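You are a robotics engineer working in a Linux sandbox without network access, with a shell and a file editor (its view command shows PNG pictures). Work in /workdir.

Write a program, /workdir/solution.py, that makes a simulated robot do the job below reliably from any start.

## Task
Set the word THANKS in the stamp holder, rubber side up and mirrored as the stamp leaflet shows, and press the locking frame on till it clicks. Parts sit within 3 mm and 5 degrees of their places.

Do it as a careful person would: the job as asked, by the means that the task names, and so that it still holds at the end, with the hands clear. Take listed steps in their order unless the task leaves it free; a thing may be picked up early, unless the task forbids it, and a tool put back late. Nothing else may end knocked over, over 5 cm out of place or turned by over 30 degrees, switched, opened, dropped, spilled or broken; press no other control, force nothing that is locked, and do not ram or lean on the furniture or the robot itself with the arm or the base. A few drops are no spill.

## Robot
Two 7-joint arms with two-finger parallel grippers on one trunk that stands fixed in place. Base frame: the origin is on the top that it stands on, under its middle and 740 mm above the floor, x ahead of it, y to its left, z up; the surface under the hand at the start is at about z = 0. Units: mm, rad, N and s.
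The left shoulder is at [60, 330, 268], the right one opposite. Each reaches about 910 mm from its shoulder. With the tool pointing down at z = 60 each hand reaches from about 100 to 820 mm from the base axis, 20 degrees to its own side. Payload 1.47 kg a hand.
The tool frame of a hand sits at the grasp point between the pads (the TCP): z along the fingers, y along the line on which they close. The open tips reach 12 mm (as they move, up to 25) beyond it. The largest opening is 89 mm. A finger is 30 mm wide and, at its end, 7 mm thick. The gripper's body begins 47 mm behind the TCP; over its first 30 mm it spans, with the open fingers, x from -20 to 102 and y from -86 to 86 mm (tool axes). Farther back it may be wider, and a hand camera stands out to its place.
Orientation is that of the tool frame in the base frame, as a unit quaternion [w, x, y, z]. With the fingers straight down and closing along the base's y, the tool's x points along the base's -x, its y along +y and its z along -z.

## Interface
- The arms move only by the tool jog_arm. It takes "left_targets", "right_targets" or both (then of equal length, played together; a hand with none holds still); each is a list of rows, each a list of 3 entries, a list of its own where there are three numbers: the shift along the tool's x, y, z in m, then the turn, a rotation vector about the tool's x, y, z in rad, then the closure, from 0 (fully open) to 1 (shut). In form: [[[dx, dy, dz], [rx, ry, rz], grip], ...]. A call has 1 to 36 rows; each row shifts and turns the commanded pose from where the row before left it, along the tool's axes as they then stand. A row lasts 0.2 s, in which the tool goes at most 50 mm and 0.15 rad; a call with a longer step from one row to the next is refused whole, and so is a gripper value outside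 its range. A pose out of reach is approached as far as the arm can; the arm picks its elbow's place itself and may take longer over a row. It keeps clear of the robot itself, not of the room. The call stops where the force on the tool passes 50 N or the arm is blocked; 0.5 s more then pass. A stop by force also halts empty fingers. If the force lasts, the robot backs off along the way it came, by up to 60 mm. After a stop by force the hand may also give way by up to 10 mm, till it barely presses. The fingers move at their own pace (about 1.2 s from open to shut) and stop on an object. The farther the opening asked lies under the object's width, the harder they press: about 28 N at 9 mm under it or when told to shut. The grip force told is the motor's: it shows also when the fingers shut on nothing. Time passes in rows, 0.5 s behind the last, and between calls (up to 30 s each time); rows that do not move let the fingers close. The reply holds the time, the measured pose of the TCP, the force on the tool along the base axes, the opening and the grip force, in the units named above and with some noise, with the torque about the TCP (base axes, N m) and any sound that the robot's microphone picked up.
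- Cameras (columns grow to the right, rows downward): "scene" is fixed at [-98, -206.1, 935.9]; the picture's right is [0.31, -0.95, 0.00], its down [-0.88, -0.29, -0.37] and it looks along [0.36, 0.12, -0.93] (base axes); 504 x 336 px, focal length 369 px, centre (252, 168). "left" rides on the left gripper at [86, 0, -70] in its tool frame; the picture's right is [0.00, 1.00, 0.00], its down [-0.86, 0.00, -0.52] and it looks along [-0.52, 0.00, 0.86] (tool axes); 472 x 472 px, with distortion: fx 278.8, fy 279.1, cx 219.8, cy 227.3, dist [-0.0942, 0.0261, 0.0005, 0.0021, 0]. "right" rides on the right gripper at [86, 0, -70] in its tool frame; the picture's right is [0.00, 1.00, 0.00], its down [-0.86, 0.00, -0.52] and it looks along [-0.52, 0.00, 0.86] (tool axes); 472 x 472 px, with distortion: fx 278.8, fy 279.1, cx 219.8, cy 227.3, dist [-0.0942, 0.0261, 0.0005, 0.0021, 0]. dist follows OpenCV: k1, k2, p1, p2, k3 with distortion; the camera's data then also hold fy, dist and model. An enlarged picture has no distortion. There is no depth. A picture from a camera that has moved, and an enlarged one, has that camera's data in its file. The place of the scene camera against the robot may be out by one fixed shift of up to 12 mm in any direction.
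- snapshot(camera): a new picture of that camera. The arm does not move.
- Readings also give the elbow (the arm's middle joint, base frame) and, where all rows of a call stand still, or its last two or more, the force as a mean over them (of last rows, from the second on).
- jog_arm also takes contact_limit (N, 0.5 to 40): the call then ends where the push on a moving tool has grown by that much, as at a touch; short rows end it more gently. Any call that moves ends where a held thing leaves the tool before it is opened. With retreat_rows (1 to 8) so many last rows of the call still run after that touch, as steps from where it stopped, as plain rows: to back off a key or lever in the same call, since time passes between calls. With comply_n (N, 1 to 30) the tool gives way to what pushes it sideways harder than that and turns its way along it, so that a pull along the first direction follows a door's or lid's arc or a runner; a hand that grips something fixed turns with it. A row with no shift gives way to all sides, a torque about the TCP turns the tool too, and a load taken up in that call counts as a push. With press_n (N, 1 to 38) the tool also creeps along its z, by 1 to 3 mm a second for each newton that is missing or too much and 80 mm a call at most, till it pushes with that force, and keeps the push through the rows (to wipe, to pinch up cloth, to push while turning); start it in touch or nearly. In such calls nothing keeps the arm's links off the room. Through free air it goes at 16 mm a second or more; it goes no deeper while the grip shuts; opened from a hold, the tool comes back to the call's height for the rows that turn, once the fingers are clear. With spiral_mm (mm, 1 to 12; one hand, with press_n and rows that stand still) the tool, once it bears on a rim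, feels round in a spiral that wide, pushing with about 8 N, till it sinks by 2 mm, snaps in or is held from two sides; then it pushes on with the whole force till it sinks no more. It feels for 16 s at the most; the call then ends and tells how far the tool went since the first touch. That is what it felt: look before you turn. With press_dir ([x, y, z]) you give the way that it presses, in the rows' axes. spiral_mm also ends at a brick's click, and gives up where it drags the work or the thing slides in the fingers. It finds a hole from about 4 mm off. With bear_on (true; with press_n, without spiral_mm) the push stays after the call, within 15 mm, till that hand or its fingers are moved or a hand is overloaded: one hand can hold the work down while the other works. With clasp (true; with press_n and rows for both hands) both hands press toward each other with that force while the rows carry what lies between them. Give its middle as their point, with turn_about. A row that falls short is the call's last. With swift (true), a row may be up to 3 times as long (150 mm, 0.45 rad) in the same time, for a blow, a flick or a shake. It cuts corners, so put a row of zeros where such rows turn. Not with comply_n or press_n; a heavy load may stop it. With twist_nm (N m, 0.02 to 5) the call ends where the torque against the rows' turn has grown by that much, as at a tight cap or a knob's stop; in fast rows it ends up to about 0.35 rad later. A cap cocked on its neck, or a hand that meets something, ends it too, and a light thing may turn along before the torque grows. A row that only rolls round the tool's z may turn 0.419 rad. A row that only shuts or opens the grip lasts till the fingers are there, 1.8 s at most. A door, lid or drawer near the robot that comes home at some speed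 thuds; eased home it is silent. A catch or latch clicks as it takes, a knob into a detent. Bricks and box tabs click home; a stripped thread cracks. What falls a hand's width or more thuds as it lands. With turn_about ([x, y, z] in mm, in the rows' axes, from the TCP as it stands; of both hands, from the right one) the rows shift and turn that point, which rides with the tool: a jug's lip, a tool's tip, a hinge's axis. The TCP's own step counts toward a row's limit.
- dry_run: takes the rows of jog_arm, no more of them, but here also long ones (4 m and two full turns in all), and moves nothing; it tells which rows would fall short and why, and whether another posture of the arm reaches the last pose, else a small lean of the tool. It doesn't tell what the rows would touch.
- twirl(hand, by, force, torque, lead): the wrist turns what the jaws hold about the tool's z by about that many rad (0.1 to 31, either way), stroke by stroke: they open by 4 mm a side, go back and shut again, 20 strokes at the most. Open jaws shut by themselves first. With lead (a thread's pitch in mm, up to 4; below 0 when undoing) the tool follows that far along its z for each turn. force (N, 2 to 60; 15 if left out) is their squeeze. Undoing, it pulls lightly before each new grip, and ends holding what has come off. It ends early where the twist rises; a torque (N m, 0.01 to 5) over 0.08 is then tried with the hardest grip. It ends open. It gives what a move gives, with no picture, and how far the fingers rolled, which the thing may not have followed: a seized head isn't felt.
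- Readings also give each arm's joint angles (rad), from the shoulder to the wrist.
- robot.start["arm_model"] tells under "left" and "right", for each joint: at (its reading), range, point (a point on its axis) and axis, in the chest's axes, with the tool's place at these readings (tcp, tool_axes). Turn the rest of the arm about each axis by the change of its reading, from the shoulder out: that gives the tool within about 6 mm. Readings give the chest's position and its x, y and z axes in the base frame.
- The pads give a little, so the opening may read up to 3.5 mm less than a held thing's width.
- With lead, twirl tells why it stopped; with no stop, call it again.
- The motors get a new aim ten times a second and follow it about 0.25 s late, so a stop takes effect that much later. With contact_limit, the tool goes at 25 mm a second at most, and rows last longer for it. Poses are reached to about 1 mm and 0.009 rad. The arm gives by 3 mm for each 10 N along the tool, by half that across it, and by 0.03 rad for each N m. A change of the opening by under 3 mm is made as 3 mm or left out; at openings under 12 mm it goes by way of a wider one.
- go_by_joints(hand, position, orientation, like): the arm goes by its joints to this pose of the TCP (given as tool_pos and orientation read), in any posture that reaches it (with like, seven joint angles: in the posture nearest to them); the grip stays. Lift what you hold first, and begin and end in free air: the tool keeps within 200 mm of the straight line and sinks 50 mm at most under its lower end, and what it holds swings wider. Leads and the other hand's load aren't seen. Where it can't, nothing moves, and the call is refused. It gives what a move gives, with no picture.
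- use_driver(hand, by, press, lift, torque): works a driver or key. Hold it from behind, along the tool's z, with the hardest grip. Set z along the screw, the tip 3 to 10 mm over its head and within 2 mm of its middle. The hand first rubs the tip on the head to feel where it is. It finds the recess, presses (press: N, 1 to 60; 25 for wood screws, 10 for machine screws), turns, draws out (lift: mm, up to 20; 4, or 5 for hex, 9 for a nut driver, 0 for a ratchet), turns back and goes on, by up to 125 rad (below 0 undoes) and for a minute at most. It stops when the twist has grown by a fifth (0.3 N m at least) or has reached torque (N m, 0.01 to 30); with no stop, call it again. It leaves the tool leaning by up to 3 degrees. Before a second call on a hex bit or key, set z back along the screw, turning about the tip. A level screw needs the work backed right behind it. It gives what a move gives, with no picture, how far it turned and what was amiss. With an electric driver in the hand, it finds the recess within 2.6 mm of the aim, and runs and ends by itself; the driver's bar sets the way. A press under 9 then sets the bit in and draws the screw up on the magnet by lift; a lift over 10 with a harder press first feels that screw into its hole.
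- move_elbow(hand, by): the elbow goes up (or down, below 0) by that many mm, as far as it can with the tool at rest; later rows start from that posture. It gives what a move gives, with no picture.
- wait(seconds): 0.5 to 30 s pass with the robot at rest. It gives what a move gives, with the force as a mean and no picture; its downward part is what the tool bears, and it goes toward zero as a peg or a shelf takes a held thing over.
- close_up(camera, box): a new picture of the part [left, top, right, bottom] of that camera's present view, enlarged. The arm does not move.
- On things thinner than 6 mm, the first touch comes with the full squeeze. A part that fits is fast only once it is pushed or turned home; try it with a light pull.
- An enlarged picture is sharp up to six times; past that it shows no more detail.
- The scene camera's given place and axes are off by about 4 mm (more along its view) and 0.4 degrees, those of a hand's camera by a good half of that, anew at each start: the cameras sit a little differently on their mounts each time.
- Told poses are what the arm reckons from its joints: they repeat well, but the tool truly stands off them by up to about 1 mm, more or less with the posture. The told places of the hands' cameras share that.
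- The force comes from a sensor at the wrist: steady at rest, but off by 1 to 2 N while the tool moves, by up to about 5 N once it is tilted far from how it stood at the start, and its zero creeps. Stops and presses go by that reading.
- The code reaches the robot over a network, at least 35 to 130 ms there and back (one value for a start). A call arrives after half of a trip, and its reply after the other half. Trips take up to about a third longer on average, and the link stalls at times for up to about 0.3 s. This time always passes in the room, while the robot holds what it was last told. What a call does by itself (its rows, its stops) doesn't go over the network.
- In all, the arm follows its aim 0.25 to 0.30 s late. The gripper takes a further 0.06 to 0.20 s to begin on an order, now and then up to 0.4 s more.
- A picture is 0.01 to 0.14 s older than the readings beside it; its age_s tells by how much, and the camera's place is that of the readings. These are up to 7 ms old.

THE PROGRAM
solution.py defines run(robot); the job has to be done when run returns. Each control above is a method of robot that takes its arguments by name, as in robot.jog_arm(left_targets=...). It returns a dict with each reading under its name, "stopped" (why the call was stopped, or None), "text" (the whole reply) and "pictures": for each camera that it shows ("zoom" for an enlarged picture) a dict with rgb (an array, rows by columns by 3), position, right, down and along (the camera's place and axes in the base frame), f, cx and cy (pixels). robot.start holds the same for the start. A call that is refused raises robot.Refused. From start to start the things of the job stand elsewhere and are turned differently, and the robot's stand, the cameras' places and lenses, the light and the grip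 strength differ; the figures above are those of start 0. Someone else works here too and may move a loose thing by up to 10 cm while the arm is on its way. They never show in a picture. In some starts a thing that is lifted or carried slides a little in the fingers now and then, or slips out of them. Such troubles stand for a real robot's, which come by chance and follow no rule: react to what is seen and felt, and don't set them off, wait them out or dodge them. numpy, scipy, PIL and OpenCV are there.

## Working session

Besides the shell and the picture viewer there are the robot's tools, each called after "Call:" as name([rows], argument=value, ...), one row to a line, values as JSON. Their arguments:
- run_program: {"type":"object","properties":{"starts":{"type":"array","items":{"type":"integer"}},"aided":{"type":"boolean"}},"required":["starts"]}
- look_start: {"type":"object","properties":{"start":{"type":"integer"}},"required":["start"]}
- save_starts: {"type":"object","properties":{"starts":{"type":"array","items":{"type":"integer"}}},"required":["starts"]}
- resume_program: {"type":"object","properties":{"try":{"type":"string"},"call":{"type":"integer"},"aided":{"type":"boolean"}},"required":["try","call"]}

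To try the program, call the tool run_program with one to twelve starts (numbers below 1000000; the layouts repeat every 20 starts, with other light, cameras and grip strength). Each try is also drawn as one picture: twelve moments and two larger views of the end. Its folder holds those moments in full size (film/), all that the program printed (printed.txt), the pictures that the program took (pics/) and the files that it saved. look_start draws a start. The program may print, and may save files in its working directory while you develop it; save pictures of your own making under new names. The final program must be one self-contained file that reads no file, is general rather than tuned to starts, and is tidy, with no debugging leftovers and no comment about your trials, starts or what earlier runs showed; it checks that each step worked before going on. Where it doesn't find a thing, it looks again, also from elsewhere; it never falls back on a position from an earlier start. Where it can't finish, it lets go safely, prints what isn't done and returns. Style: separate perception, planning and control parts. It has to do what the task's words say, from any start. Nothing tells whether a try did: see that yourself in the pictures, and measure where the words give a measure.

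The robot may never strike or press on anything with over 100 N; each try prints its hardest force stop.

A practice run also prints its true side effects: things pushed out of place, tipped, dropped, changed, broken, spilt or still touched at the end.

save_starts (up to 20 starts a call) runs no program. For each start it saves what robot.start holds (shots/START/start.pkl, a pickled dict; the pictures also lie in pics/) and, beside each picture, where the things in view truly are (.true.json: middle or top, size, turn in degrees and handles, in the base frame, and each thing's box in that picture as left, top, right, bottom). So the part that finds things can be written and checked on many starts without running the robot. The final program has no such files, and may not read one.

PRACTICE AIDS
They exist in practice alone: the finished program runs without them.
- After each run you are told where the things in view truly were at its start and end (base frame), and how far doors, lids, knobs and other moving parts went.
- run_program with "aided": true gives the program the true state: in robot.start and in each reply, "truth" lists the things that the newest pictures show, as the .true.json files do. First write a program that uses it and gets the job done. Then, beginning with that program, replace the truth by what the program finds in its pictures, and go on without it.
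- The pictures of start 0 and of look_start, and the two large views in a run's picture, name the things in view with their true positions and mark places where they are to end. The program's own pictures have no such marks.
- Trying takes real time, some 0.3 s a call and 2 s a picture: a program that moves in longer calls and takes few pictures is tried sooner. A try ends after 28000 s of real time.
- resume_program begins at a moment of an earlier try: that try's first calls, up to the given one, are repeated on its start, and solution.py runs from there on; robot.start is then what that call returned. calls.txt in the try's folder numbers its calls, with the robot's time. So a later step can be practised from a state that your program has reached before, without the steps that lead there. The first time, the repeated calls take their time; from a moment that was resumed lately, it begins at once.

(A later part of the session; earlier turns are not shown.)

```bash
cd /workdir; cat dev/src/p5_plan.py
```

```text
# ======================================================================================
# Planning
# ======================================================================================

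DOWN = np.diag([1.0, -1.0, -1.0])
WIDEST, FINGER_HALF_WIDTH, FINGER_LENGTH = 89.0, 15.0, 37.0
WORKER, HELPER = 'right', 'left'
PRESS_OPENING = 25.0
CARRY_HEIGHTS = (105.0, 125.0, 160.0, 210.0, 280.0, 360.0)
# Places in free air by which an arm may go, with y counted toward its own side.
HUBS = ((260, -40, 200), (250, 140, 220), (250, 260, 330), (270, 420, 230), (170, 560, 300))
# By how much the fingers open wider than a part, and what that costs.
SPARE_OPENINGS = ((14, 0), (9, 8))
# The cost of a place from which a peg has to be moved once more before it gets any further.
AWKWARD_PLACE = 60.0


def tool_axes(azimuth, tilt=0.0):
    """Fingers down, the camera's side toward an azimuth; a tilt lifts the camera."""
    return turn(Z * azimuth) @ DOWN @ turn(Y * tilt)


def lean_and_azimuth(axes):
    """A tool's orientation as a turn about the vertical followed by a lean away from it."""
    lean = unit(np.cross(-Z, axes[:, 2])) * angle_between(-Z, axes[:, 2])
    return lean, heading(turn(-lean) @ axes[:, 0])


def finger_reach(opening):
    return float(np.interp(opening, (38, 46, 67, WIDEST), (25, 23.2, 19.5, 12)))


def finger_boxes(opening):
    tip, half, wide = finger_reach(opening), opening / 2, FINGER_HALF_WIDTH
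    steps = ((7, 0, 8), (13, 8, FINGER_LENGTH), (24, FINGER_LENGTH, 62))
    return [Box((-wide, side * half, tip - near), (wide, side * (half + thick), tip - far))
            for side in (-1, 1) for thick, near, far in steps]


def finger_shade(tool, opening):
    """The room next to shut fingers, where their edges and those of a held part cannot be told apart."""
    return [Box((-FINGER_HALF_WIDTH, side * (opening / 2 - 2.3), -10), (FINGER_HALF_WIDTH, side * (opening / 2 + 5), 24), tool)
            for side in (-1, 1)]


class ArmModel:
    """An arm's joints and the room that its hand takes."""

    SPARE_ANGLE = 0.2

    def __init__(self, model, chest, mount):
        self.zero, self.range = np.array(model['at']), np.array(model['range'])
        self.points, self.axes = apply(chest, model['point']), np.array(model['axis']) @ chest[:3, :3].T
        self.tool = chest @ pose(np.transpose(model['tool_axes']), model['tcp'])
        self.shoulder = self.points[0]
        self.mount = mount
        self.body = [Box((-24, -64, -100), (27, 64, -45)), Box((-42, -52, -290), (42, 52, -100)),
                     Box((-66, -30, -125), (-36, 30, -83)), Box((20, -22, -105), (mount[0, 3], 22, -72)),
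                     Box((-18, -18, -30), (18, 18, 5), mount)]

    def forward(self, joints):
        """The tool's pose, and a point on each joint's axis with that axis."""
        rotation, shift, points, axes = np.eye(3), np.zeros(3), [], []
        for angle, point, axis in zip(joints - self.zero, self.points, self.axes):
            points.append(rotation @ point + shift)
            axes.append(rotation @ axis)
            rotation = rotation @ turn(axis * angle)
            shift = points[-1] - rotation @ point
        return pose(rotation, shift) @ self.tool, np.array(points), np.array(axes)

    def solve(self, target, joints, elbow_lean=0.0):
        """Joint angles for a tool pose, reached from the given ones; or None."""
        joints = np.array(joints, float)
        for _ in range(25):
            tool, points, axes = self.forward(joints)
            miss = np.r_[(target[:3, 3] - tool[:3, 3]) / 300, turn_vector(target[:3, :3] @ tool[:3, :3].T),
                         0.15 * (elbow_lean - joints[2])]
            slope = np.vstack([np.cross(axes, tool[:3, 3] - points).T / 300, axes.T, 0.15 * np.eye(7)[2]])
            step = np.linalg.solve(slope.T @ slope + 1e-3 * np.eye(7), slope.T @ miss)
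            joints += step / max(1.0, np.abs(step).max() / 0.6)
            if np.abs(miss[:6]).max() < 0.01 and np.abs(step).max() < 0.05:
                return joints
        return None

    def strain(self, joints):
        """0 for an easy posture, rising toward a joint's end or a straight wrist, and infinite beyond."""
        if joints is None:
            return np.inf
        spare = min((joints - self.range[:, 0]).min(), (self.range[:, 1] - joints).min(), joints[5])
        return np.inf if spare < self.SPARE_ANGLE else max(0.0, 0.6 - spare)

    def posture(self, target):
        seed = self.zero.copy()
        seed[0] += self.axes[0, 2] * (heading(target[:3, 3] - self.shoulder) - heading(self.tool[:3, 3] - self.shoulder))
        tool, _, axes = self.forward(seed)
        seed[6] += axes[6, 2] * wrap(lean_and_azimuth(target[:3, :3])[1] - lean_and_azimuth(tool[:3, :3])[1])
        joints = self.solve(target, seed)
        if joints is not None:
            joints[6] = wrap(joints[6])
        return joints

    @functools.lru_cache(maxsize=None)
    def skin(self, opening):
        """Points on the hand, and for each by how many grades it needs more room than a fingertip."""
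        fingers = np.vstack([box.skin(3 if box.pose[2, 3] > -15 else 7) for box in finger_boxes(opening)])
        body = np.vstack([box.skin(13) for box in self.body])
        return np.vstack([fingers, body]), np.repeat((0, 2), (len(fingers), len(body)))

    def limbs(self, joints):
        """Points around the elbow, the forearm and the wrist."""
        points = self.forward(joints)[1]
        middles = np.vstack([points[2], np.linspace(points[3], points[4], 7), points[6]])
        return (middles[:, None] + 60 * unit(np.array(list(itertools.product((-1, 0, 1), repeat=3))))).reshape(-1, 3)


class Relief:
    """The height of the obstacles over the table, swollen by each of several margins (its grades).

    The arms also keep away from the wall on the right and from the shelf over the table's far side.
    """

    WALL, SHELF_FRONT, SHELF_UNDERSIDE = -590, 415, 555
    MARGINS = (1.5, 3, 5, 7.5, 10, 13)
    CORNER, SIZE = np.array([-100, -650]), np.array([800, 1300])

    def __init__(self, boxes, columns):
        heights = np.zeros(self.SIZE[::-1], np.float32)
        outlines = [(corners[:, 2].max(), corners[:, :2]) for corners in (box.corners() for box in boxes)]
        circle = np.array([turn(Z * angle)[:2, 0] for angle in np.arange(24) * np.pi / 12])
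        outlines += [(top, middle[:2] + radius * circle) for middle, radius, top in columns]
        for top, outline in sorted(outlines, key=lambda pair: pair[0]):
            cv2.fillConvexPoly(heights, cv2.convexHull(np.int32(np.round(16 * (outline - self.CORNER)))), top, shift=4)
        self.layers, swollen = [], 0
        for margin in self.MARGINS:
            size = 2 * (int(margin) - swollen) + 1
            heights, swollen = cv2.dilate(heights, cv2.getStructuringElement(cv2.MORPH_ELLIPSE, (size, size))), int(margin)
            self.layers.append(heights + margin)
        self.layers = np.array(self.layers)

    def clear(self, points, grades):
        if (points[:, 1] < self.WALL).any() or ((points[:, 0] > self.SHELF_FRONT) & (points[:, 2] > self.SHELF_UNDERSIDE)).any():
            return False
        cells = np.clip(np.rint(points[:, :2] - self.CORNER).astype(int), 0, self.SIZE - 1)
        return bool((points[:, 2] >= self.layers[grades, cells[:, 1], cells[:, 0]]).all())

    def crowding(self, points, extra_grades):
        """0 where the points have ample room, more where they have little, and infinite where they have none."""
        for grade, cost in enumerate((np.inf, 18.0, 10.0, 4.0)):
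            if not self.clear(points, grade + extra_grades):
                return cost
        return 0.0


def cheapest_first(options, extra_cost):
    """Go through (cost, option) pairs by their cost plus an extra one, which is worked out only when needed."""
    heap = [(cost, index, False) for index, (cost, _) in enumerate(options)]
    heapq.heapify(heap)
    while heap:
        cost, index, complete = heapq.heappop(heap)
        if complete:
            yield options[index][1]
        elif np.isfinite(extra := extra_cost(options[index][1])):
            heapq.heappush(heap, (cost + extra, index, True))


@dataclass
class Grasp:
    """A way to take a part: the tool's pose in the part's frame, the width gripped and the opening before."""
    hand: str
    tool: np.ndarray
    width: float
    opening: float


def settled(peg):
    """Where a peg comes to rest when it is let go in this pose."""
    lean = angle_between(peg[:3, 2], Z)
    if lean > 30 * DEG:
        return peg
    return resting(turn(unit(np.cross(peg[:3, 2], Z)) * lean) @ peg[:3, :3], peg[:3, 3], lowest_of(peg))


def squared(part_in_tool):
    """A part's pose in the tool once the fingers have shut on it and pushed it square and to their middle."""
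    axes = part_in_tool[:3, :3]
    across = axes[:, np.abs(axes[1]).argmax()]
    across = across * np.sign(across[1])
    pads = pose(at=(0, 0, 20))
    result = pads @ pose(turn(unit(np.cross(across, Y)) * angle_between(across, Y))) @ inverse(pads) @ part_in_tool
    return shifted(result, -Y * middle_of(result)[1])


# Ways for the fingers to close on a peg, as tool axes in its frame: on its broad sides, its narrow sides or its ends.
BROAD_SIDES, NARROW_SIDES, ENDS = (0, 1), (2, 3), (4, 5)
PEG_HOLDS = [tool_axes(spin * DEG) for spin in (180, 0, 90, 270)] + [turn(X * roll * DEG) @ DOWN for roll in (90, -90)]


@functools.lru_cache(maxsize=None)
def peg_grips(hold, pitch):
    """The places for fingers that come to a peg from one direction, as (cost, tool pose, width).

    The pitch is in degrees about the line on which they close. The cost grows as the pads cover less of the peg.
    """
    axes = PEG_HOLDS[hold] @ turn(Y * pitch * DEG)
    flat = np.abs(axes[:, 1]) < 0.5

    def face(half, low, high):
        ticks = [np.arange(a + 0.5, b) if spans else [0] for spans, a, b in zip(flat, (-half[0], -half[1], low), (*half, high))]
        return (np.array(list(itertools.product(*ticks))) - PEG_MIDDLE * flat) @ axes

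    foot, body = face(PEG_FOOT, 0, PEG_SHOULDER), face(PEG_BODY, PEG_SHOULDER, PEG_BODY_TOP)
    letter = face(PEG_LETTER, PEG_PAD_TOP, PEG_HEIGHT)
    grips = []
    for across, depth in itertools.product(np.arange(-22.5, 23, 3), np.arange(-11, 11, 2)):
        def covered(points, margin=0.0):
            return ((np.abs(points[:, 0] - across) < FINGER_HALF_WIDTH + margin) & (points[:, 2] < depth + margin)).sum()

        if hold in ENDS:
            width, area = PEG_HEIGHT, 0.7 * covered(letter)
        elif hold in NARROW_SIDES:
            width, area = 2 * PEG_BODY[0], covered(foot) + covered(body)
        elif covered(foot, 3.0):
            width, area = 2 * PEG_FOOT[1], 0.6 * covered(foot)
        else:
            width, area = 2 * PEG_BODY[1], covered(body)
        if area >= 50:
            at = PEG_MIDDLE + axes @ (across, 0, depth - finger_reach(width))
            grips.append((3000 / min(area, 320) + 0.1 * abs(across), pose(axes, at), width))
    return grips


class Planner:
    """Chooses grasps, places to set a peg down, and ways through the air."""

    BEYOND_VIEW = [Box((-100, 470, 0), (700, 650, 130)), Box((450, -650, 0), (700, -450, 110))]

    def __init__(self, scene, models):
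        self.scene, self.models = scene, models
        self.columns = [(np.zeros(2), 36, 1000)] + [(model.shoulder, 52, 330) for model in models.values()]
        self.ruled_out = collections.defaultdict(list)
        self.laid_at = []
        self.arm_costs = {}

    def relief(self, without=(), slimmed=0):
        columns = [(middle, radius - slimmed, top) for middle, radius, top in self.columns]
        return Relief(self.BEYOND_VIEW + self.scene.solids(without), columns)

    def rule_out(self, hand, tool, distance, degrees):
        """Offer no more poses that are this near to one that failed."""
        self.ruled_out[hand].append((tool, distance, degrees))

    def is_ruled_out(self, hand, tool):
        return any(is_near(tool, *failed) for failed in self.ruled_out[hand])

    def hand_cost(self, hand, tool, opening, relief):
        points, grades = self.models[hand].skin(round(opening))
        return relief.crowding(apply(tool, points), grades)

    def arm_cost(self, hand, tool, relief):
        """What it costs the arm to hold its tool in a pose; poses that are much alike share one answer."""
        key = (hand, *np.round(tool[:3, :3].ravel() * 12), *np.round(tool[:3, 3] / 25))
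        if key not in self.arm_costs:
            model = self.models[hand]
            joints = model.posture(tool)
            strain = model.strain(joints)
            self.arm_costs[key] = 30 * strain if np.isfinite(strain) and relief.clear(model.limbs(joints), -1) else np.inf
        return self.arm_costs[key]

    def pose_cost(self, hand, tool, opening, relief):
        cost = np.inf if self.is_ruled_out(hand, tool) else self.hand_cost(hand, tool, opening, relief)
        return cost if cost == np.inf else cost + self.arm_cost(hand, tool, relief)

    def best_grasps(self, options, part, relief, own_cost=lambda grasp: 0.0):
        """Of (cost, grasp) pairs, go through those for which the hand has room, the best first."""
        def extra_cost(grasp):
            cost = own_cost(grasp)
            return cost if cost == np.inf else cost + self.pose_cost(grasp.hand, part @ grasp.tool, grasp.opening, relief)

        return (grasp for grasp in cheapest_first(options, extra_cost) if not self.is_ruled_out(grasp.hand, part @ grasp.tool))

    def peg_grasps(self, letter, due):
        """Purposes and grasps for a loose peg, from those that finish it to those that only get it further."""
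        peg = self.scene.loose[letter]
        if due and stands(peg):
            yield 'insert', self.grasps_for_pocket(letter, peg)
        for hand in (WORKER, HELPER):
            yield 'stand', self.grasps_for_moving(hand, letter, peg, upright=True)
            yield 'lay', self.grasps_for_moving(hand, letter, peg, upright=False)

    def grasps_for_pocket(self, letter, peg):
        """Grasps with which a standing peg goes straight into its pocket, the best first.

        The fingers close across the row, and the camera looks at the pocket from the row's empty side.
        """
        options = [(cost + 0.4 * abs(pitch) + tight, Grasp(WORKER, tool, width, width + spare))
                   for hold in self.pocket_holds(letter) for pitch in range(-15, 26, 5)
                   for cost, tool, width in peg_grips(hold, pitch) for spare, tight in SPARE_OPENINGS
                   if width == 2 * PEG_BODY[1] and cost < 30]

        def own_cost(grasp):
            seen = self.foot_seen(grasp.tool)
            return 25 * (1 - seen) if seen >= 0.55 and self.room_in_row(letter, grasp.tool) >= 2.2 else np.inf

        yield from self.best_grasps(options, peg, self.relief([letter]), own_cost)

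    def foot_seen(self, tool):
        """How much of a held peg's foot the camera sees past the fingers; it is what the peg is aimed by."""
        side = np.sign(tool[0, 0]) * PEG_FOOT[0]
        edge = apply(inverse(tool), np.linspace((side, PEG_FOOT[1], 0), (side, PEG_FOOT[1], PEG_SHOULDER), 12))
        edge[:, 1] = np.abs(edge[:, 1])
        eye = self.models[WORKER].mount[:3, 3] * (1, 0, 1)
        return 1 - np.any([box.hides(edge, eye) for box in finger_boxes(2 * PEG_BODY[1])], axis=0).mean()

    def room_in_row(self, letter, tool):
        """The least gap from the fingers to the holder and the seated pegs, with the held peg in its pocket."""
        at = self.seated_pose(letter, tool) @ tool
        points, grades = self.models[WORKER].skin(round(2 * PEG_BODY[1]))
        points = apply(at, points[grades == 0])
        others = [self.scene.holder @ seat(other) for other in self.scene.seated]
        boxes = HOLDER.solids(self.scene.holder) + [PEG.solids(other)[1] for other in others]
        return min(box.distance(points).min() for box in boxes)

    @staticmethod
    def pocket_holds(letter):
        return BROAD_SIDES if letter in SAME_UPSIDE_DOWN else BROAD_SIDES[:1]

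    def seated_pose(self, letter, tool):
        """A peg's pose in its pocket; one that reads the same upside down goes in the way that suits the grasp."""
        at = self.scene.holder @ seat(letter)
        return at @ HALF_TURN if letter in SAME_UPSIDE_DOWN and tool[0, 0] > 0 else at

    def grasps_for_moving(self, hand, letter, peg, upright):
        """Grasps with which a peg can be moved to a free place, to stand or else to lie there, the best first."""
        relief, spots, options = self.relief([letter]), self.free_spots(letter), []
        points, grades = self.models[hand].skin(30)
        for hold, pitch in itertools.product(range(len(PEG_HOLDS)), range(-180, 180, 5)):
            axes = PEG_HOLDS[hold] @ turn(Y * pitch * DEG)
            rest = self.rest_for(axes, upright)
            turned = [peg[:3, :3] @ axes, rest @ axes]
            leans = [angle_between(option[:, 2], -Z) for option in turned]
            if max(abs(option[2, 1]) for option in turned) > 0.55 or max(leans) > 76 * DEG:
                continue
            sags = [(points @ option[2] - np.take(Relief.MARGINS, grades + 1)).min() for option in turned]
            ends = (shifted(peg, -Z * lowest_of(peg)), resting(rest, np.zeros(3), 0.0))
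            effort = 12 * np.square(leans).sum() + 30 * abs(turned[0][2, 1])
            for cost, tool, width in peg_grips(hold, pitch):
                if min(at[2] @ tool[:, 3] + sag for at, sag in zip(ends, sags)) > 0:
                    options += [(cost + effort + tight, Grasp(hand, tool, width, width + spare))
                                for spare, tight in SPARE_OPENINGS]
        misses = collections.Counter()
        for grasp in self.best_grasps(options, peg, relief):
            kind = tuple(np.round(grasp.tool[:3, :3].ravel(), 2))
            if misses[kind] < 2 and next(self.places(letter, grasp, upright, relief, spots), None) is not None:
                yield grasp
            else:
                misses[kind] += 1

    @staticmethod
    def rest_for(axes, upright):
        """How a peg that is held with these tool axes is let go, with the tool leaning least and no finger under it.

        An upright peg may be let go on an edge of its foot, from where it settles by itself.
        """
        if upright:
            lean = lean_and_azimuth(axes)[0]
            return turn(-unit(lean) * np.clip(np.linalg.norm(lean) - 30 * DEG, 0, 18 * DEG))
        rests = [lying @ turn(Z * roll) for lying in (ON_SIDE, ON_SHOULDER) for roll in (0, np.pi)]
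        return min(rests, key=lambda rest: rest[2] @ axes[:, 2] + 3 * abs(rest[2] @ axes[:, 1]))

    def free_spots(self, letter):
        """Flat places with nothing near and well apart from each other, as (cost, point)."""
        grid = np.stack(np.meshgrid(np.arange(130, 460, 12), np.arange(-372, 375, 12), [0.0]), -1).reshape(-1, 3)
        levels = [self.scene.levels_under(grid + 24 * (turn(Z * a) @ X)) for a in np.arange(8) * np.pi / 4]
        grid[:, 2] = np.max(levels, axis=0)
        others = self.scene.solids([letter, BOARD]) + BOARD.solids(self.scene.board)[1:]
        free = np.min([box.distance(grid + 14 * Z) for box in others]
                      + [np.linalg.norm(grid[:, :2] - middle[:2], axis=1) - radius - 64
                         for middle, radius, _ in self.columns], axis=0)
        costs = 0.4 * np.maximum(0, 60 - free) + 0.04 * np.linalg.norm(grid[:, :2] - (270, -40), axis=1)
        for other, at in self.scene.loose.items():
            if other != letter and not stands(at):
                costs += 0.2 * np.maximum(0, 150 - np.linalg.norm(grid - middle_of(at), axis=1))
        costs[(np.ptp(levels, axis=0) > 0.5) | (grid[:, 2] > MAT_TOP + 1) | (free < 34)] = np.inf
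        spots = []
        while np.isfinite(costs.min()):
            spots.append((costs.min(), grid[costs.argmin()]))
            costs[np.linalg.norm(grid - spots[-1][1], axis=1) < 50] = np.inf
        return spots

    def places(self, letter, grasp, upright, relief=None, spots=None):
        """Poses in which a held peg can be let go and is then easy to take again, the best first."""
        relief, spots = relief or self.relief([letter]), spots or self.free_spots(letter)
        rest = resting(self.rest_for(grasp.tool[:3, :3], upright), np.zeros(3), 0.0)
        options = [(cost, level_pose(*point, yaw) @ rest) for cost, point in spots for yaw in np.arange(0, 360, 20) * DEG
                   if grasp.hand == WORKER or point[1] > 0]
        if upright:
            retakes = [inverse(rest) @ settled(rest) @ pose(PEG_HOLDS[hold], PEG_HOLDS[hold] @ (4.5, 0, -48))
                       for hold in self.pocket_holds(letter)]
        else:
            options = [(cost, at) for cost, at in options if not any(is_near(at, other, 40, 30) for other in self.laid_at)]
            retakes = []
            for pitch in (-55, 60):
                axes = min((PEG_HOLDS[hold] @ turn(Y * pitch * DEG) for hold in BROAD_SIDES + NARROW_SIDES),
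                           key=lambda option: rest[2, :3] @ option[:, 2])
                retakes.append(pose(axes, 26 * Z + 6 * rest[2, :3] - 25 * axes[:, 2]))

        def extra_cost(at):
            cost = self.pose_cost(grasp.hand, at @ grasp.tool, grasp.width + 10, relief)
            if cost == np.inf:
                return cost
            return cost + min(AWKWARD_PLACE, *(self.pose_cost(WORKER, at @ tool, 34, relief) for tool in retakes))

        return (at for at in cheapest_first(options, extra_cost) if not self.is_ruled_out(grasp.hand, at @ grasp.tool))

    def grasps_for_frame(self, frame):
        """Grasps across the frame's long sides, with the camera toward the end that goes over the last letter."""
        relief, width = self.relief([FRAME]), 2 * FRAME_HALF[1]
        spin = 0 if frame[:3, 0] @ self.scene.holder[:3, 0] < 0 else np.pi
        height = FRAME_TAB + 0.3 + finger_reach(width)
        options = [(0.4 * abs(along) + tight + 20 * turned,
                    Grasp(WORKER, pose(tool_axes(spin + turned), (along, 0, height)), width, width + spare))
                   for along in range(-48, 49, 12) for spare, tight in SPARE_OPENINGS for turned in (0, np.pi)]
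        yield from self.best_grasps(options, frame, relief)

    def frame_places(self, former):
        """Level places on the mat where the frame can lie free, the nearest to its former pose first."""
        scene = self.scene
        relief, skin = self.relief([FRAME]), Box((-92, -45, MAT_TOP + 8), (92, 45, MAT_TOP + 8.1)).skin(6)
        yaw = heading(scene.holder[:3, 0]) + np.pi * (former[:3, 0] @ scene.holder[:3, 0] < 0)
        spots = [former[:3, 3]] + [apply(scene.board, (x, y, 0)) for x in range(-105, 106, 15) for y in range(-85, 86, 10)]
        for spot in sorted(spots, key=lambda spot: np.linalg.norm(spot - former[:3, 3])):
            if relief.clear(apply(level_pose(*spot[:2], 0, yaw), skin), 0):
                yield level_pose(*spot[:2], MAT_TOP, yaw)

    def swing_is_free(self, hand, start, end, points, relief):
        """Whether an arm can go straight by its joints from one posture to another, with these points on its hand."""
        model = self.models[hand]
        return all(relief.clear(apply(model.forward(joints)[0], points), -1) and relief.clear(model.limbs(joints), 0)
                   for joints in np.linspace(start, end, 2 + int(np.abs(end - start).max() / 0.04)))

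    def routes(self, hand, tool, joints, goal, opening, load):
        """Ways to a pose over a goal, the shortest first, as lists of (pose, joints).

        The first pose lies straight over the tool; from there the arm swings by its joints.
        """
        model, relief = self.models[hand], self.relief(slimmed=12)
        points, outward = np.vstack([model.skin(round(opening))[0], load]), np.sign(model.shoulder[1])
        stops = []

        def add(at, posture):
            if posture is None or not self.swing_is_free(hand, posture, posture, points, relief):
                return []
            stops.append((at, posture))
            return [len(stops) - 1]

        def above(at):
            return [lifted_to(at, height) for height in sorted({max(at[2, 3], height) for height in CARRY_HEIGHTS})]

        @functools.cache
        def is_free(a, b):
            return self.swing_is_free(hand, stops[a][1], stops[b][1], points, relief)

        def length(path):
            swings = sum(0.5 + np.abs(stops[a][1] - stops[b][1]).max() for a, b in zip(path, path[1:]))
            return swings + 0.005 * (stops[path[0]][0][2, 3] + stops[path[-1]][0][2, 3])

        starts = [stop for at in above(tool) for stop in add(at, model.solve(at, joints, joints[2]))]
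        ends = [stop for at in above(goal) if np.isfinite(model.strain(end := model.posture(at))) for stop in add(at, end)]
        hubs = []
        for x, y, z in HUBS * bool(ends):
            for roll in (joints[6], stops[ends[0]][1][6]):
                posture = np.r_[model.posture(pose(tool_axes(-outward), (x, outward * y, z)))[:6], roll]
                hubs += add(model.forward(posture)[0], posture)
        for count in range(3):
            paths = [(start, *via, end) for start in starts for via in itertools.permutations(hubs, count) for end in ends]
            for path in sorted(paths, key=length):
                if all(map(is_free, path, path[1:])):
                    yield [stops[stop] for stop in path]


ROW_SHIFT, ROW_TURN = 36.0, 0.125


def line(start, end, step=ROW_SHIFT):
    """Poses from a start to an end, in steps that fit a row each."""
    distance, angle = gap(start, end)
    count = int(np.ceil(max(distance / step, angle / ROW_TURN) - 1e-6))
    return [blend(start, end, (index + 1) / count) for index in range(count)]


def lifted_to(at, height):
    return shifted(at, Z * max(0.0, height - at[2, 3]))
```

```bash
cd /workdir; cat dev/src/p6_control.py dev/src/p9_dev.py; sed -n 1,300p dev/src/p7_job.py
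```

```text
# ======================================================================================
# Control
# ======================================================================================

class Mishap(Exception):
    """A step did not work out; the job takes stock and tries again."""


class Refusal(Mishap):
    """The robot would not carry out a call."""


class Link:
    """The robot, with its latest readings."""

    def __init__(self, robot):
        self.robot = robot
        self.readings = dict(robot.start)
        self.clicks = 0

    def call(self, control, **arguments):
        try:
            reply = getattr(self.robot, control)(**arguments)
        except self.robot.Refused as refusal:
            raise Refusal(f'{control} was refused: {refusal}') from refusal
        self.readings.update(reply)
        self.clicks += bool(re.search(r'heard:.*(snap|click)', reply.get('text', '')))
        return reply


class Arm:
    """One arm with its gripper."""

    ROWS_PER_CALL = 36
    WIDEST_TURN = 40 * DEG  # larger turns are made by the joints, so that the wrist is not wound up

    def __init__(self, link, side):
        self.link, self.side = link, side
        self.closure = 0.0

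    def reading(self, name):
        return self.link.readings[f'{self.side}_{name}']

    @property
    def tool(self):
        w, x, y, z = self.reading('orientation')
        return pose(Rotation.from_quat((x, y, z, w)).as_matrix(), self.reading('tool_pos'))

    @property
    def opening(self):
        return self.reading('opening')

    @property
    def joints(self):
        return np.array(self.reading('joint angles'))

    def rows(self, poses):
        """Rows that lead through poses; each makes up for the rounding of the one before."""
        at, rows = self.tool, []
        for target in poses:
            step = inverse(at) @ target
            shift, spin = np.round(step[:3, 3], 1), np.round(turn_vector(step), 4)
            at = at @ pose(turn(spin), shift)
            rows.append([(shift / 1000).tolist(), spin.tolist(), self.closure])
        return rows

    def jog(self, rows, **options):
        reply = self.link.call('jog_arm', **{f'{self.side}_targets': rows}, **options)
        note('  jog', self.side[0], len(rows), options, self.tool[:3, 3], 'q', self.joints, 'F', self.reading('ft_force'), 'op', self.opening, reply['stopped'], extras(reply))  # DEV
        return reply

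    def follow(self, poses, **options):
        """Go through poses; returns why the arm stopped on the way, or None."""
        if poses and gap(self.tool, poses[-1])[1] > self.WIDEST_TURN:
            raise Mishap(f'the {self.side} wrist would have to turn too far')
        rows = self.rows(poses)
        for first in range(0, len(rows), self.ROWS_PER_CALL):
            if stopped := self.jog(rows[first:first + self.ROWS_PER_CALL], **options)['stopped']:
                return stopped
        return None

    def move(self, target, step=ROW_SHIFT, **options):
        return self.follow(line(self.tool, target, step), **options)

    def travel(self, target):
        """Move through free air, unless the tool is as good as there."""
        if not is_near(self.tool, target, 3, 1.5) and (stopped := self.move(target)):
            raise Mishap(f'the {self.side} arm was stopped on its way: {stopped}')

    def rise(self, height):
        return self.move(shifted(self.tool, Z * height), 25)

    def swing(self, target, joints):
        """Go by the joints to a pose, in the posture nearest to the given one; False if the robot declines."""
        x, y, z, w = Rotation.from_matrix(target[:3, :3]).as_quat().tolist()
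        try:
            reply = self.link.call('go_by_joints', hand=self.side, position=target[:3, 3].tolist(),
                                   orientation=[w, x, y, z], like=joints.tolist())
        except Refusal as refusal:
            note('  declined', refusal)  # DEV
            return False
        note('  swing', self.side[0], self.tool[:3, 3], 'q', self.joints, self.joints - joints, reply['stopped'], extras(reply))  # DEV
        if reply['stopped']:
            raise Mishap(f'the {self.side} arm was stopped on its way: {reply["stopped"]}')
        return True

    def dry_run(self, poses):
        return self.link.call('dry_run', **{f'{self.side}_targets': self.rows(poses)})['text']

    def reaches(self, poses):
        """Whether the arm can go straight through these poses from its present posture."""
        text = self.dry_run(poses)
        if 'fall short' in text: note('  dry', text[:260])  # DEV
        return 'fall short' not in text

    def has_posture_for(self, target):
        text = self.dry_run([target])
        return 'fall short' not in text or 'another posture' in text

    def set_opening(self, opening):
        self.closure = round(float(np.clip(1 - opening / WIDEST, 0, 1)), 3)
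        self.jog(self.rows([self.tool]))

    def rest(self):
        self.link.call('wait', seconds=0.5)


class Camera:
    """A hand's camera, with the corrections found for its mount and its colours."""

    SMALLEST_BOX = 72

    def __init__(self, arm, picture):
        self.arm = arm
        self.mount = inverse(arm.tool) @ View(picture).told
        self.focus = np.array([picture['f'], picture.get('fy', picture['f'])])
        self.centre = np.array([picture['cx'], picture['cy']])
        self.distortion = np.array(picture.get('dist', np.zeros(5)), float)
        self.size = picture['rgb'].shape[0]
        self.mount_fix, self.balance = None, np.ones(3)

    def tool_for(self, position, along, right):
        """The tool's pose with the camera at a position, looking along a direction."""
        along = unit(np.asarray(along, float))
        down = unit(np.cross(along, right))
        return pose(np.stack([np.cross(down, along), down, along], 1), position) @ inverse(self.mount)

    def tool_facing(self, point, axes, height):
        """The tool's pose with these axes from which a point shows clear of the fingers, so far below the camera."""
        ray = axes @ self.mount[:3, :3] @ (0, -0.25, 1)
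        return pose(axes, point + ray * height / ray[2] - axes @ self.mount[:3, 3])

    def look(self, point=None, half=0.0):
        """A view of all that the camera sees, or enlarged to so many mm around a point."""
        box = [0, 0, self.size, self.size]
        if point is not None:
            local = apply(inverse(self.arm.tool @ self.mount), point)
            flat = np.clip(local[:2] / max(local[2], 1.0), -1.2, 1.2)
            radius = flat @ flat
            middle = self.centre + self.focus * flat * (1 + self.distortion[0] * radius + self.distortion[1] * radius ** 2)
            reach = int(np.clip(half * self.focus[0] / max(local[2], 1.0), self.SMALLEST_BOX / 2, self.size / 2))
            middle = np.clip(middle.astype(int), reach, self.size - reach)
            box = [*(middle - reach).tolist(), *(middle + reach).tolist()]
        picture = self.arm.link.call('close_up', camera=self.arm.side, box=box)['pictures']['zoom']
        fingers = [finger.placed(self.arm.tool, 0.8) for finger in finger_boxes(self.arm.opening)]
        return View(picture, np.eye(4) if self.mount_fix is None else self.mount_fix, self.balance, fingers)
_log = None  # DEV
def note(*a):  # DEV
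    global _log  # DEV
    if _log is None: _log = open('log.txt', 'w'); np.set_printoptions(precision=2, suppress=True, linewidth=250)  # DEV
    _log.write(' '.join(('%.2f' % x if isinstance(x, float) else str(np.array(x)) if isinstance(x, tuple) else str(x)) for x in a) + '\n'); _log.flush()  # DEV
def extras(r):  # DEV
    return ' / '.join(l for l in r['text'].split('\n') if l and not l.startswith(('left_', 'right_', 'chest', 'clock', 'right joints', 'left joints', 'stopped in row')))[:300]  # DEV
_snaps = 0  # DEV
def snap(view, things, blockers=()):  # DEV
    global _snaps  # DEV
    im = np.clip(view.rgb, 0, 255).astype('u1')[:, :, ::-1].copy()  # DEV
    for shape, at in things:  # DEV
        w = apply(at, shape.edges_seen(apply(inverse(at), view.eye))[0]); w = w[view.shows(w, blockers=blockers)]  # DEV
        for q in view.project(w): cv2.circle(im, (int(q[0] * 16), int(q[1] * 16)), 14, (255, 255, 0), -1, cv2.LINE_AA, 4)  # DEV
    cv2.imwrite('snap%03d.jpg' % _snaps, im); note('  snap', _snaps); _snaps += 1  # DEV
_dumps = 0  # DEV
def dump(name, *things):  # DEV
    global _dumps  # DEV
    import pickle  # DEV
    if _dumps < 200: pickle.dump(things, open('%s%03d.pkl' % (name, _dumps), 'wb'))  # DEV
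    _dumps += 1  # DEV
def pack(view):  # DEV
    return dict(png=cv2.imencode('.png', np.clip(view.rgb + 0.5, 0, 255).astype('u1'))[1], told=view.told, pose=view.pose, f=view.f, centre=view.centre, blockers=[(b.half, b.pose) for b in view.blockers])  # DEV
def unpack(d):  # DEV
    v = View(dict(right=d['told'][:3, 0], down=d['told'][:3, 1], along=d['told'][:3, 2], position=d['told'][:3, 3], f=d['f'], cx=d['centre'][0] + 0.5, cy=d['centre'][1] + 0.5, rgb=cv2.imdecode(d['png'], 1)), blockers=[Box(-h, h, at) for h, at in d['blockers']])  # DEV
    v.pose = d['pose']; return v  # DEV


# ======================================================================================
# The job
# ======================================================================================

class Hand:
    """An arm, its camera and what it holds."""

    def __init__(self, link, side):
        self.side = side
        self.arm = Arm(link, side)
        self.camera = Camera(self.arm, link.readings['pictures'][side])
        chest = pose(np.transpose(link.readings['chest axes']), link.readings['chest position'])
        self.model = ArmModel(link.readings['arm_model'][side], chest, self.camera.mount)
        self.outward = np.sign(self.model.shoulder[1])
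        self.parked = False
        self.holding = self.purpose = self.taken_from = self.part_in_tool = self.part_in_camera = None

    @property
    def shape(self):
        return FRAME if self.holding is FRAME else PEG

    @property
    def part(self):
        return self.arm.tool @ self.part_in_tool

    def tool_for(self, part):
        return part @ inverse(self.part_in_tool)

    def load(self):
        """Points on what the hand holds, in the tool's frame."""
        boxes = [] if self.holding is None else self.shape.solids(self.part_in_tool)
        return np.vstack([np.zeros((0, 3))] + [box.skin(8) for box in boxes])

    def feel(self):
        """Notice if the fingers have lost what they held."""
        self.arm.rest()
        if self.arm.opening < 12:
            self.holding = None


class Job:
    VIEWPOINTS = [((185, -70, 470), (385, -10, 0)), ((200, -220, 450), (385, -130, 0)),
                  ((200, 60, 400), (350, 140, 0)), ((270, -290, 400), (400, -260, 0)), ((280, 170, 300), (370, 300, 0))]
    CALIBRATION_SIDES = [((125, 31), (125, 15), (100, 10)), ((40, 0), (25, 12)), ((-45, 10), (-30, 0)), ((-130, 15), (-110, 5))]
    PARKING = {WORKER: pose(tool_axes(120 * DEG), (330, -450, 250)), HELPER: pose(tool_axes(0), (-110, 660, 330))}
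    DITHER = [(0, 0), (0, 0), (0.5, 0), (-0.5, 0), (0, 0.5), (0, -0.5)]
    HOVER = 55.0
    STEPS_PER_PART = 30

    def __init__(self, robot):
        self.link = Link(robot)
        self.hands = {side: Hand(self.link, side) for side in (WORKER, HELPER)}
        self.worker = self.hands[WORKER]
        self.scene = Scene()
        self.planner = Planner(self.scene, {side: hand.model for side, hand in self.hands.items()})
        self.moved_aside = set()
        self.word_checked = self.locked = False

    # ---- Moving about

    def park(self, hand):
        if not hand.parked and not self.go(hand, self.PARKING[hand.side]):
            raise Mishap(f'the {hand.side} arm found no way to its parking place')
        hand.parked = True

    def go(self, hand, goal, then=()):
        """Go up, across and down to a pose from which further ones are in reach; False if there is no such way."""
        arm = hand.arm
        if np.isinf(hand.model.strain(hand.model.posture(goal))) or not all(map(arm.has_posture_for, [*then, goal])):
            return False
        for skipped in (0, 1, 7, 40):
            routes = self.planner.routes(hand.side, arm.tool, arm.joints, goal, arm.opening, hand.load())
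            if (route := next(itertools.islice(routes, skipped, None), None)) is None:
                break
            hand.parked = False
            arm.travel(route[0][0])
            if all(arm.swing(*stop) for stop in route[1:]):
                if not arm.reaches([goal, *then]):
                    return False
                arm.travel(goal)
                return True
        note('no route', hand.side, goal[:3, 3], arm.joints); dump('route', vars(self.scene), hand.side, arm.tool, arm.joints, goal, arm.opening, hand.load())  # DEV
        return False

    def bring_in(self, hand):
        """Make room for a hand, and get its camera ready."""
        for other in self.hands.values():
            if other is not hand:
                self.park(other)
        if hand.camera.mount_fix is None and self.scene.holder is not None:
            self.calibrate(hand)

    def back_off(self):
        """Draw both hands straight back from under the shelf."""
        for hand in self.hands.values():
            tool = hand.arm.tool
            hand.arm.travel(lifted_to(shifted(tool, X * min(0.0, 290 - tool[0, 3])), 290))

    # ---- Looking

    def viewpoints(self):
        """Take the working hand from one viewpoint over the table to the next."""
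        hand = self.worker
        self.bring_in(hand)
        if hand.holding is None:
            hand.arm.set_opening(WIDEST)
        for position, point in self.VIEWPOINTS:
            if self.go(hand, hand.camera.tool_for(position, np.subtract(point, position), Y)):
                hand.arm.rest()
                yield hand.camera

    def survey(self):
        """Look anew for all that is not in a hand, from as many viewpoints as it takes."""
        scene = self.scene
        held = {hand.holding for hand in self.hands.values()}
        missing = {BOARD, LEAFLET, HOLDER, FRAME, *WORD} - scene.seated - held
        if self.worker.camera.mount_fix is not None and scene.leaflet is not None:
            missing -= {BOARD, LEAFLET}
        for camera in self.viewpoints():
            missing -= self.find_furniture(camera, missing)
            if missing & {BOARD, LEAFLET, HOLDER}:
                continue
            if camera.mount_fix is None:
                self.calibrate(self.worker)
                scene.leaflet = None
                return self.survey()
            missing -= self.find_pegs(camera, missing)
            note('survey', {k: middle_of(v).round() for k, v in scene.loose.items()}, scene.holder[:3, 3], len(missing))  # DEV
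            if not missing:
                break
        for letter in missing & set(scene.loose):
            del scene.loose[letter]
        if FRAME in missing:
            scene.frame = None
        if missing & {BOARD, LEAFLET, HOLDER}:
            raise Mishap('the board, the leaflet or the holder was not found')

    def find_furniture(self, camera, wanted):
        """Look for the larger ones of the wanted things, and return those found."""
        scene, view, found = self.scene, camera.look(), set()
        if BOARD in wanted:
            if (board := find_board(view, (280, 0))) is None:
                return found
            scene.board = board
            camera.balance = camera.balance * white_balance(view, board)
            found.add(BOARD)
        if LEAFLET in wanted and (leaflet := find_leaflet(view, scene.board)) is not None:
            scene.leaflet = leaflet
            found.add(LEAFLET)
        if HOLDER in wanted:
            for guess in (scene.holder, find_bar(view, HOLDER, scene.board[:3, 3], 220)):
                if guess is not None and self.refit_holder([camera.look(guess[:3, 3], 110)], guess, freedom=ROUGHLY_LEVEL):
                    found.add(HOLDER)
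                    break
        if FRAME in wanted:
            on_holder = scene.holder @ FRAME_SEAT if len(scene.seated) == len(WORD) else None
            for guess in (scene.frame, find_bar(view, FRAME, scene.board[:3, 3], 220), on_holder):
                if guess is not None and self.refit_frame([camera.look(guess[:3, 3], 110)], guess, 0.65):
                    found.add(FRAME)
                    break
        return found

    def refit_holder(self, views, guess, blockers=(), freedom=NEAR_LEVEL):
        """Fit the holder near a guess, by its own edges or else by the heads of the full row; False if it is not there."""
        scene = self.scene
        guess = on_mat(guess)
        pegs = [box for letter in scene.seated for box in PEG.solids(guess @ seat(letter), 1.5)]
        options = [(HOLDER, [*blockers, *pegs, *scene.blockers([HOLDER, BOARD, *scene.seated])], 0.78, 60)]
        if len(scene.seated) == len(WORD):
            options.append((ROW, blockers, 0.62, 200))
        for shape, hiding, least_support, least_count in options:
            fit = track(views, shape, guess, hiding, freedom, least_support + 0.14)
            for view in views[:1 + (shape is ROW)]: snap(view, [(shape, fit.pose)], hiding)  # DEV
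            note('holder', shape is ROW, fit.pose[:3, 3], turn_vector(fit.pose) / DEG, round(fit.support, 2), fit.count)  # DEV
            if fit.support > least_support and fit.count > least_count:
                scene.holder = fit.pose
                return True
        return False

    def refit_frame(self, views, guess, least_support):
        """Fit the frame near a guess; False if it is not there."""
        flat = guess[2, 3] < MAT_TOP + 1 and guess[2, 2] > 0.999
        blockers = self.scene.blockers([FRAME, BOARD])
        fit = track(views, FRAME, guess, blockers, ON_LEVEL if flat else ANY_WAY)
        snap(views[0], [(FRAME, fit.pose)], blockers); note('frame', fit.pose[:3, 3], turn_vector(fit.pose) / DEG, round(fit.support, 2), fit.count)  # DEV
        if fit.support > least_support and fit.count > 200:
            self.scene.frame = fit.pose
        return self.scene.frame is fit.pose

    def find_pegs(self, camera, wanted):
        """Look for the wanted pegs, and return the letters of those found."""
        scene, found = self.scene, set()
        letters = [letter for letter in WORD if letter in wanted]
        tiles = [camera.look((x, y, 0), 135) for x in (130, 370) for y in (-300, -100, 100, 300) if letters]
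        for tile in tiles:
            tile.blockers += LEAFLET.solids(scene.leaflet)

        def on_table(points):
            return (points[:, 0] > 0) & (points[:, 0] < 560) & (np.abs(points[:, 1]) < 460)

        def unlikeliness(spot):
            """Wood looks much like some of the paints, so spots on the holder come last."""
            return HOLDER.solids(scene.holder)[0].distance(spot[1]) < 4, -spot[0]

        for letter in letters:
            spots = [spot for tile in tiles for spot in paint_spots(tile, letter, 22, on_table)]
            tried = []
            for _, point in sorted(spots, key=unlikeliness):
                if len(tried) < 12 and all(np.linalg.norm(point - other) > 20 for other in tried):
                    tried.append(point)
                    view = camera.look(point, 48)
                    dump('peg', pack(view), letter, point, vars(scene))  # DEV
                    if fit := find_peg(view, letter, point, scene):
                        scene.loose[letter] = fit.pose
                        found.add(letter)
                        break
        return found

    def calibrate(self, hand):
        """Find how a hand's camera truly sits on its mount, by looking at the holder from four sides."""
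        scene, camera, views, fits = self.scene, hand.camera, [], []
        hand.arm.set_opening(WIDEST)
        top = apply(scene.holder, (0, 0, HOLDER_HEIGHT))
        ahead = heading(top - hand.model.shoulder)
        for side in self.CALIBRATION_SIDES:
            turns = (tool_axes(ahead - hand.outward * azimuth * DEG, tilt * DEG) for azimuth, tilt in side)
            if any(self.go(hand, camera.tool_facing(top, axes, 200)) for axes in turns):
                hand.arm.rest()
                view = camera.look(top, 100)
                view.blockers += scene.blockers([HOLDER, BOARD])
                fit = track([view], HOLDER, scene.holder, freedom=ROUGHLY_LEVEL)
                note('calib', fit.pose[:3, 3], fit.support)  # DEV
                if fit.support > 0.7:
                    views.append(view)
                    fits.append(fit)
        if len(views) < 3:
            raise Mishap(f'the {hand.side} camera did not see the holder from enough sides')
        camera.mount_fix, holder = solve_mount(views, fits)
        note('mount', camera.mount_fix[:3, 3], turn_vector(camera.mount_fix) / DEG, holder[:3, 3])  # DEV
        scene.holder = on_mat(holder)
        camera.balance = camera.balance * white_balance(camera.look(), scene.board)

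    # ---- Taking and setting down

    def hover(self, grasps, part):
        """Bring a hand over the first of some grasps that the arm can reach, and return that grasp."""
        for grasp in itertools.islice(grasps, 200):
            hand, tool = self.hands[grasp.hand], part @ grasp.tool
            self.bring_in(hand)
            above = shifted(tool, Z * self.HOVER)
            if abs(hand.arm.opening - grasp.opening) > 3:
                hand.arm.set_opening(grasp.opening)
            near = is_near(hand.arm.tool, above, 25, 20)
            if near and hand.arm.reaches([above, tool]) and not hand.arm.move(above) or self.go(hand, above, then=[tool]):
                hand.arm.rest()
                return grasp
            note('  out of reach', grasp.hand, tool[:3, 3], tool[:3, 2])  # DEV
            self.planner.rule_out(grasp.hand, tool, 5, 3)
        return None

    def take(self, name, grasp, part, purpose):
        """Come down on a part from above, grip it and lift it."""
        hand, tool = self.hands[grasp.hand], part @ grasp.tool
        arm = hand.arm
        arm.travel(shifted(tool, Z * 42))
        if arm.move(tool, 5, contact_limit=5):
            self.planner.rule_out(grasp.hand, tool, 12, 9)
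            raise Mishap('the fingers met something on their way down')
        arm.set_opening(0)
        if not -4.5 < arm.opening - grasp.width < 3.5:
            shut_to = arm.opening
            arm.set_opening(max(grasp.opening, shut_to + 8))
            raise Mishap(f'the fingers shut to {shut_to} mm')
        hand.holding, hand.purpose, hand.taken_from = name, purpose, part
        hand.part_in_tool, hand.part_in_camera = squared(inverse(arm.tool) @ part), None
        if name is FRAME:
            self.scene.frame = None
        else:
            del self.scene.loose[name]
        arm.rise(self.HOVER)
        self.check_hold(hand)

    def check_hold(self, hand):
        """See how the held part lies in the fingers now; returns the views taken of it."""
        hand.feel()
        if hand.holding is None:
            raise Mishap('the part slipped out of the fingers')
        tool, blockers = hand.arm.tool, self.scene.blockers([BOARD])
        if hand.holding is FRAME:
            shape, toward_camera = FRAME, np.sign(hand.part_in_tool[0, 0])
            views = [hand.camera.look(apply(hand.part, (toward_camera * x, 0, FRAME_HEIGHT)), 42) for x in (55, -20)]
        else:
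            shape, blockers = LETTERED[hand.holding], blockers + finger_shade(tool, hand.arm.opening)
            views = [hand.camera.look(middle_of(hand.part), 30)]
        expected = hand.part if hand.part_in_camera is None else views[0].pose @ hand.part_in_camera
        fit = find_held(views, shape, tool, inverse(tool) @ expected, blockers)
        if shape is not FRAME and turned_round(views[0], hand.holding, fit.pose):
            fit = find_held(views, shape, tool, inverse(tool) @ fit.pose @ HALF_TURN, blockers)
```

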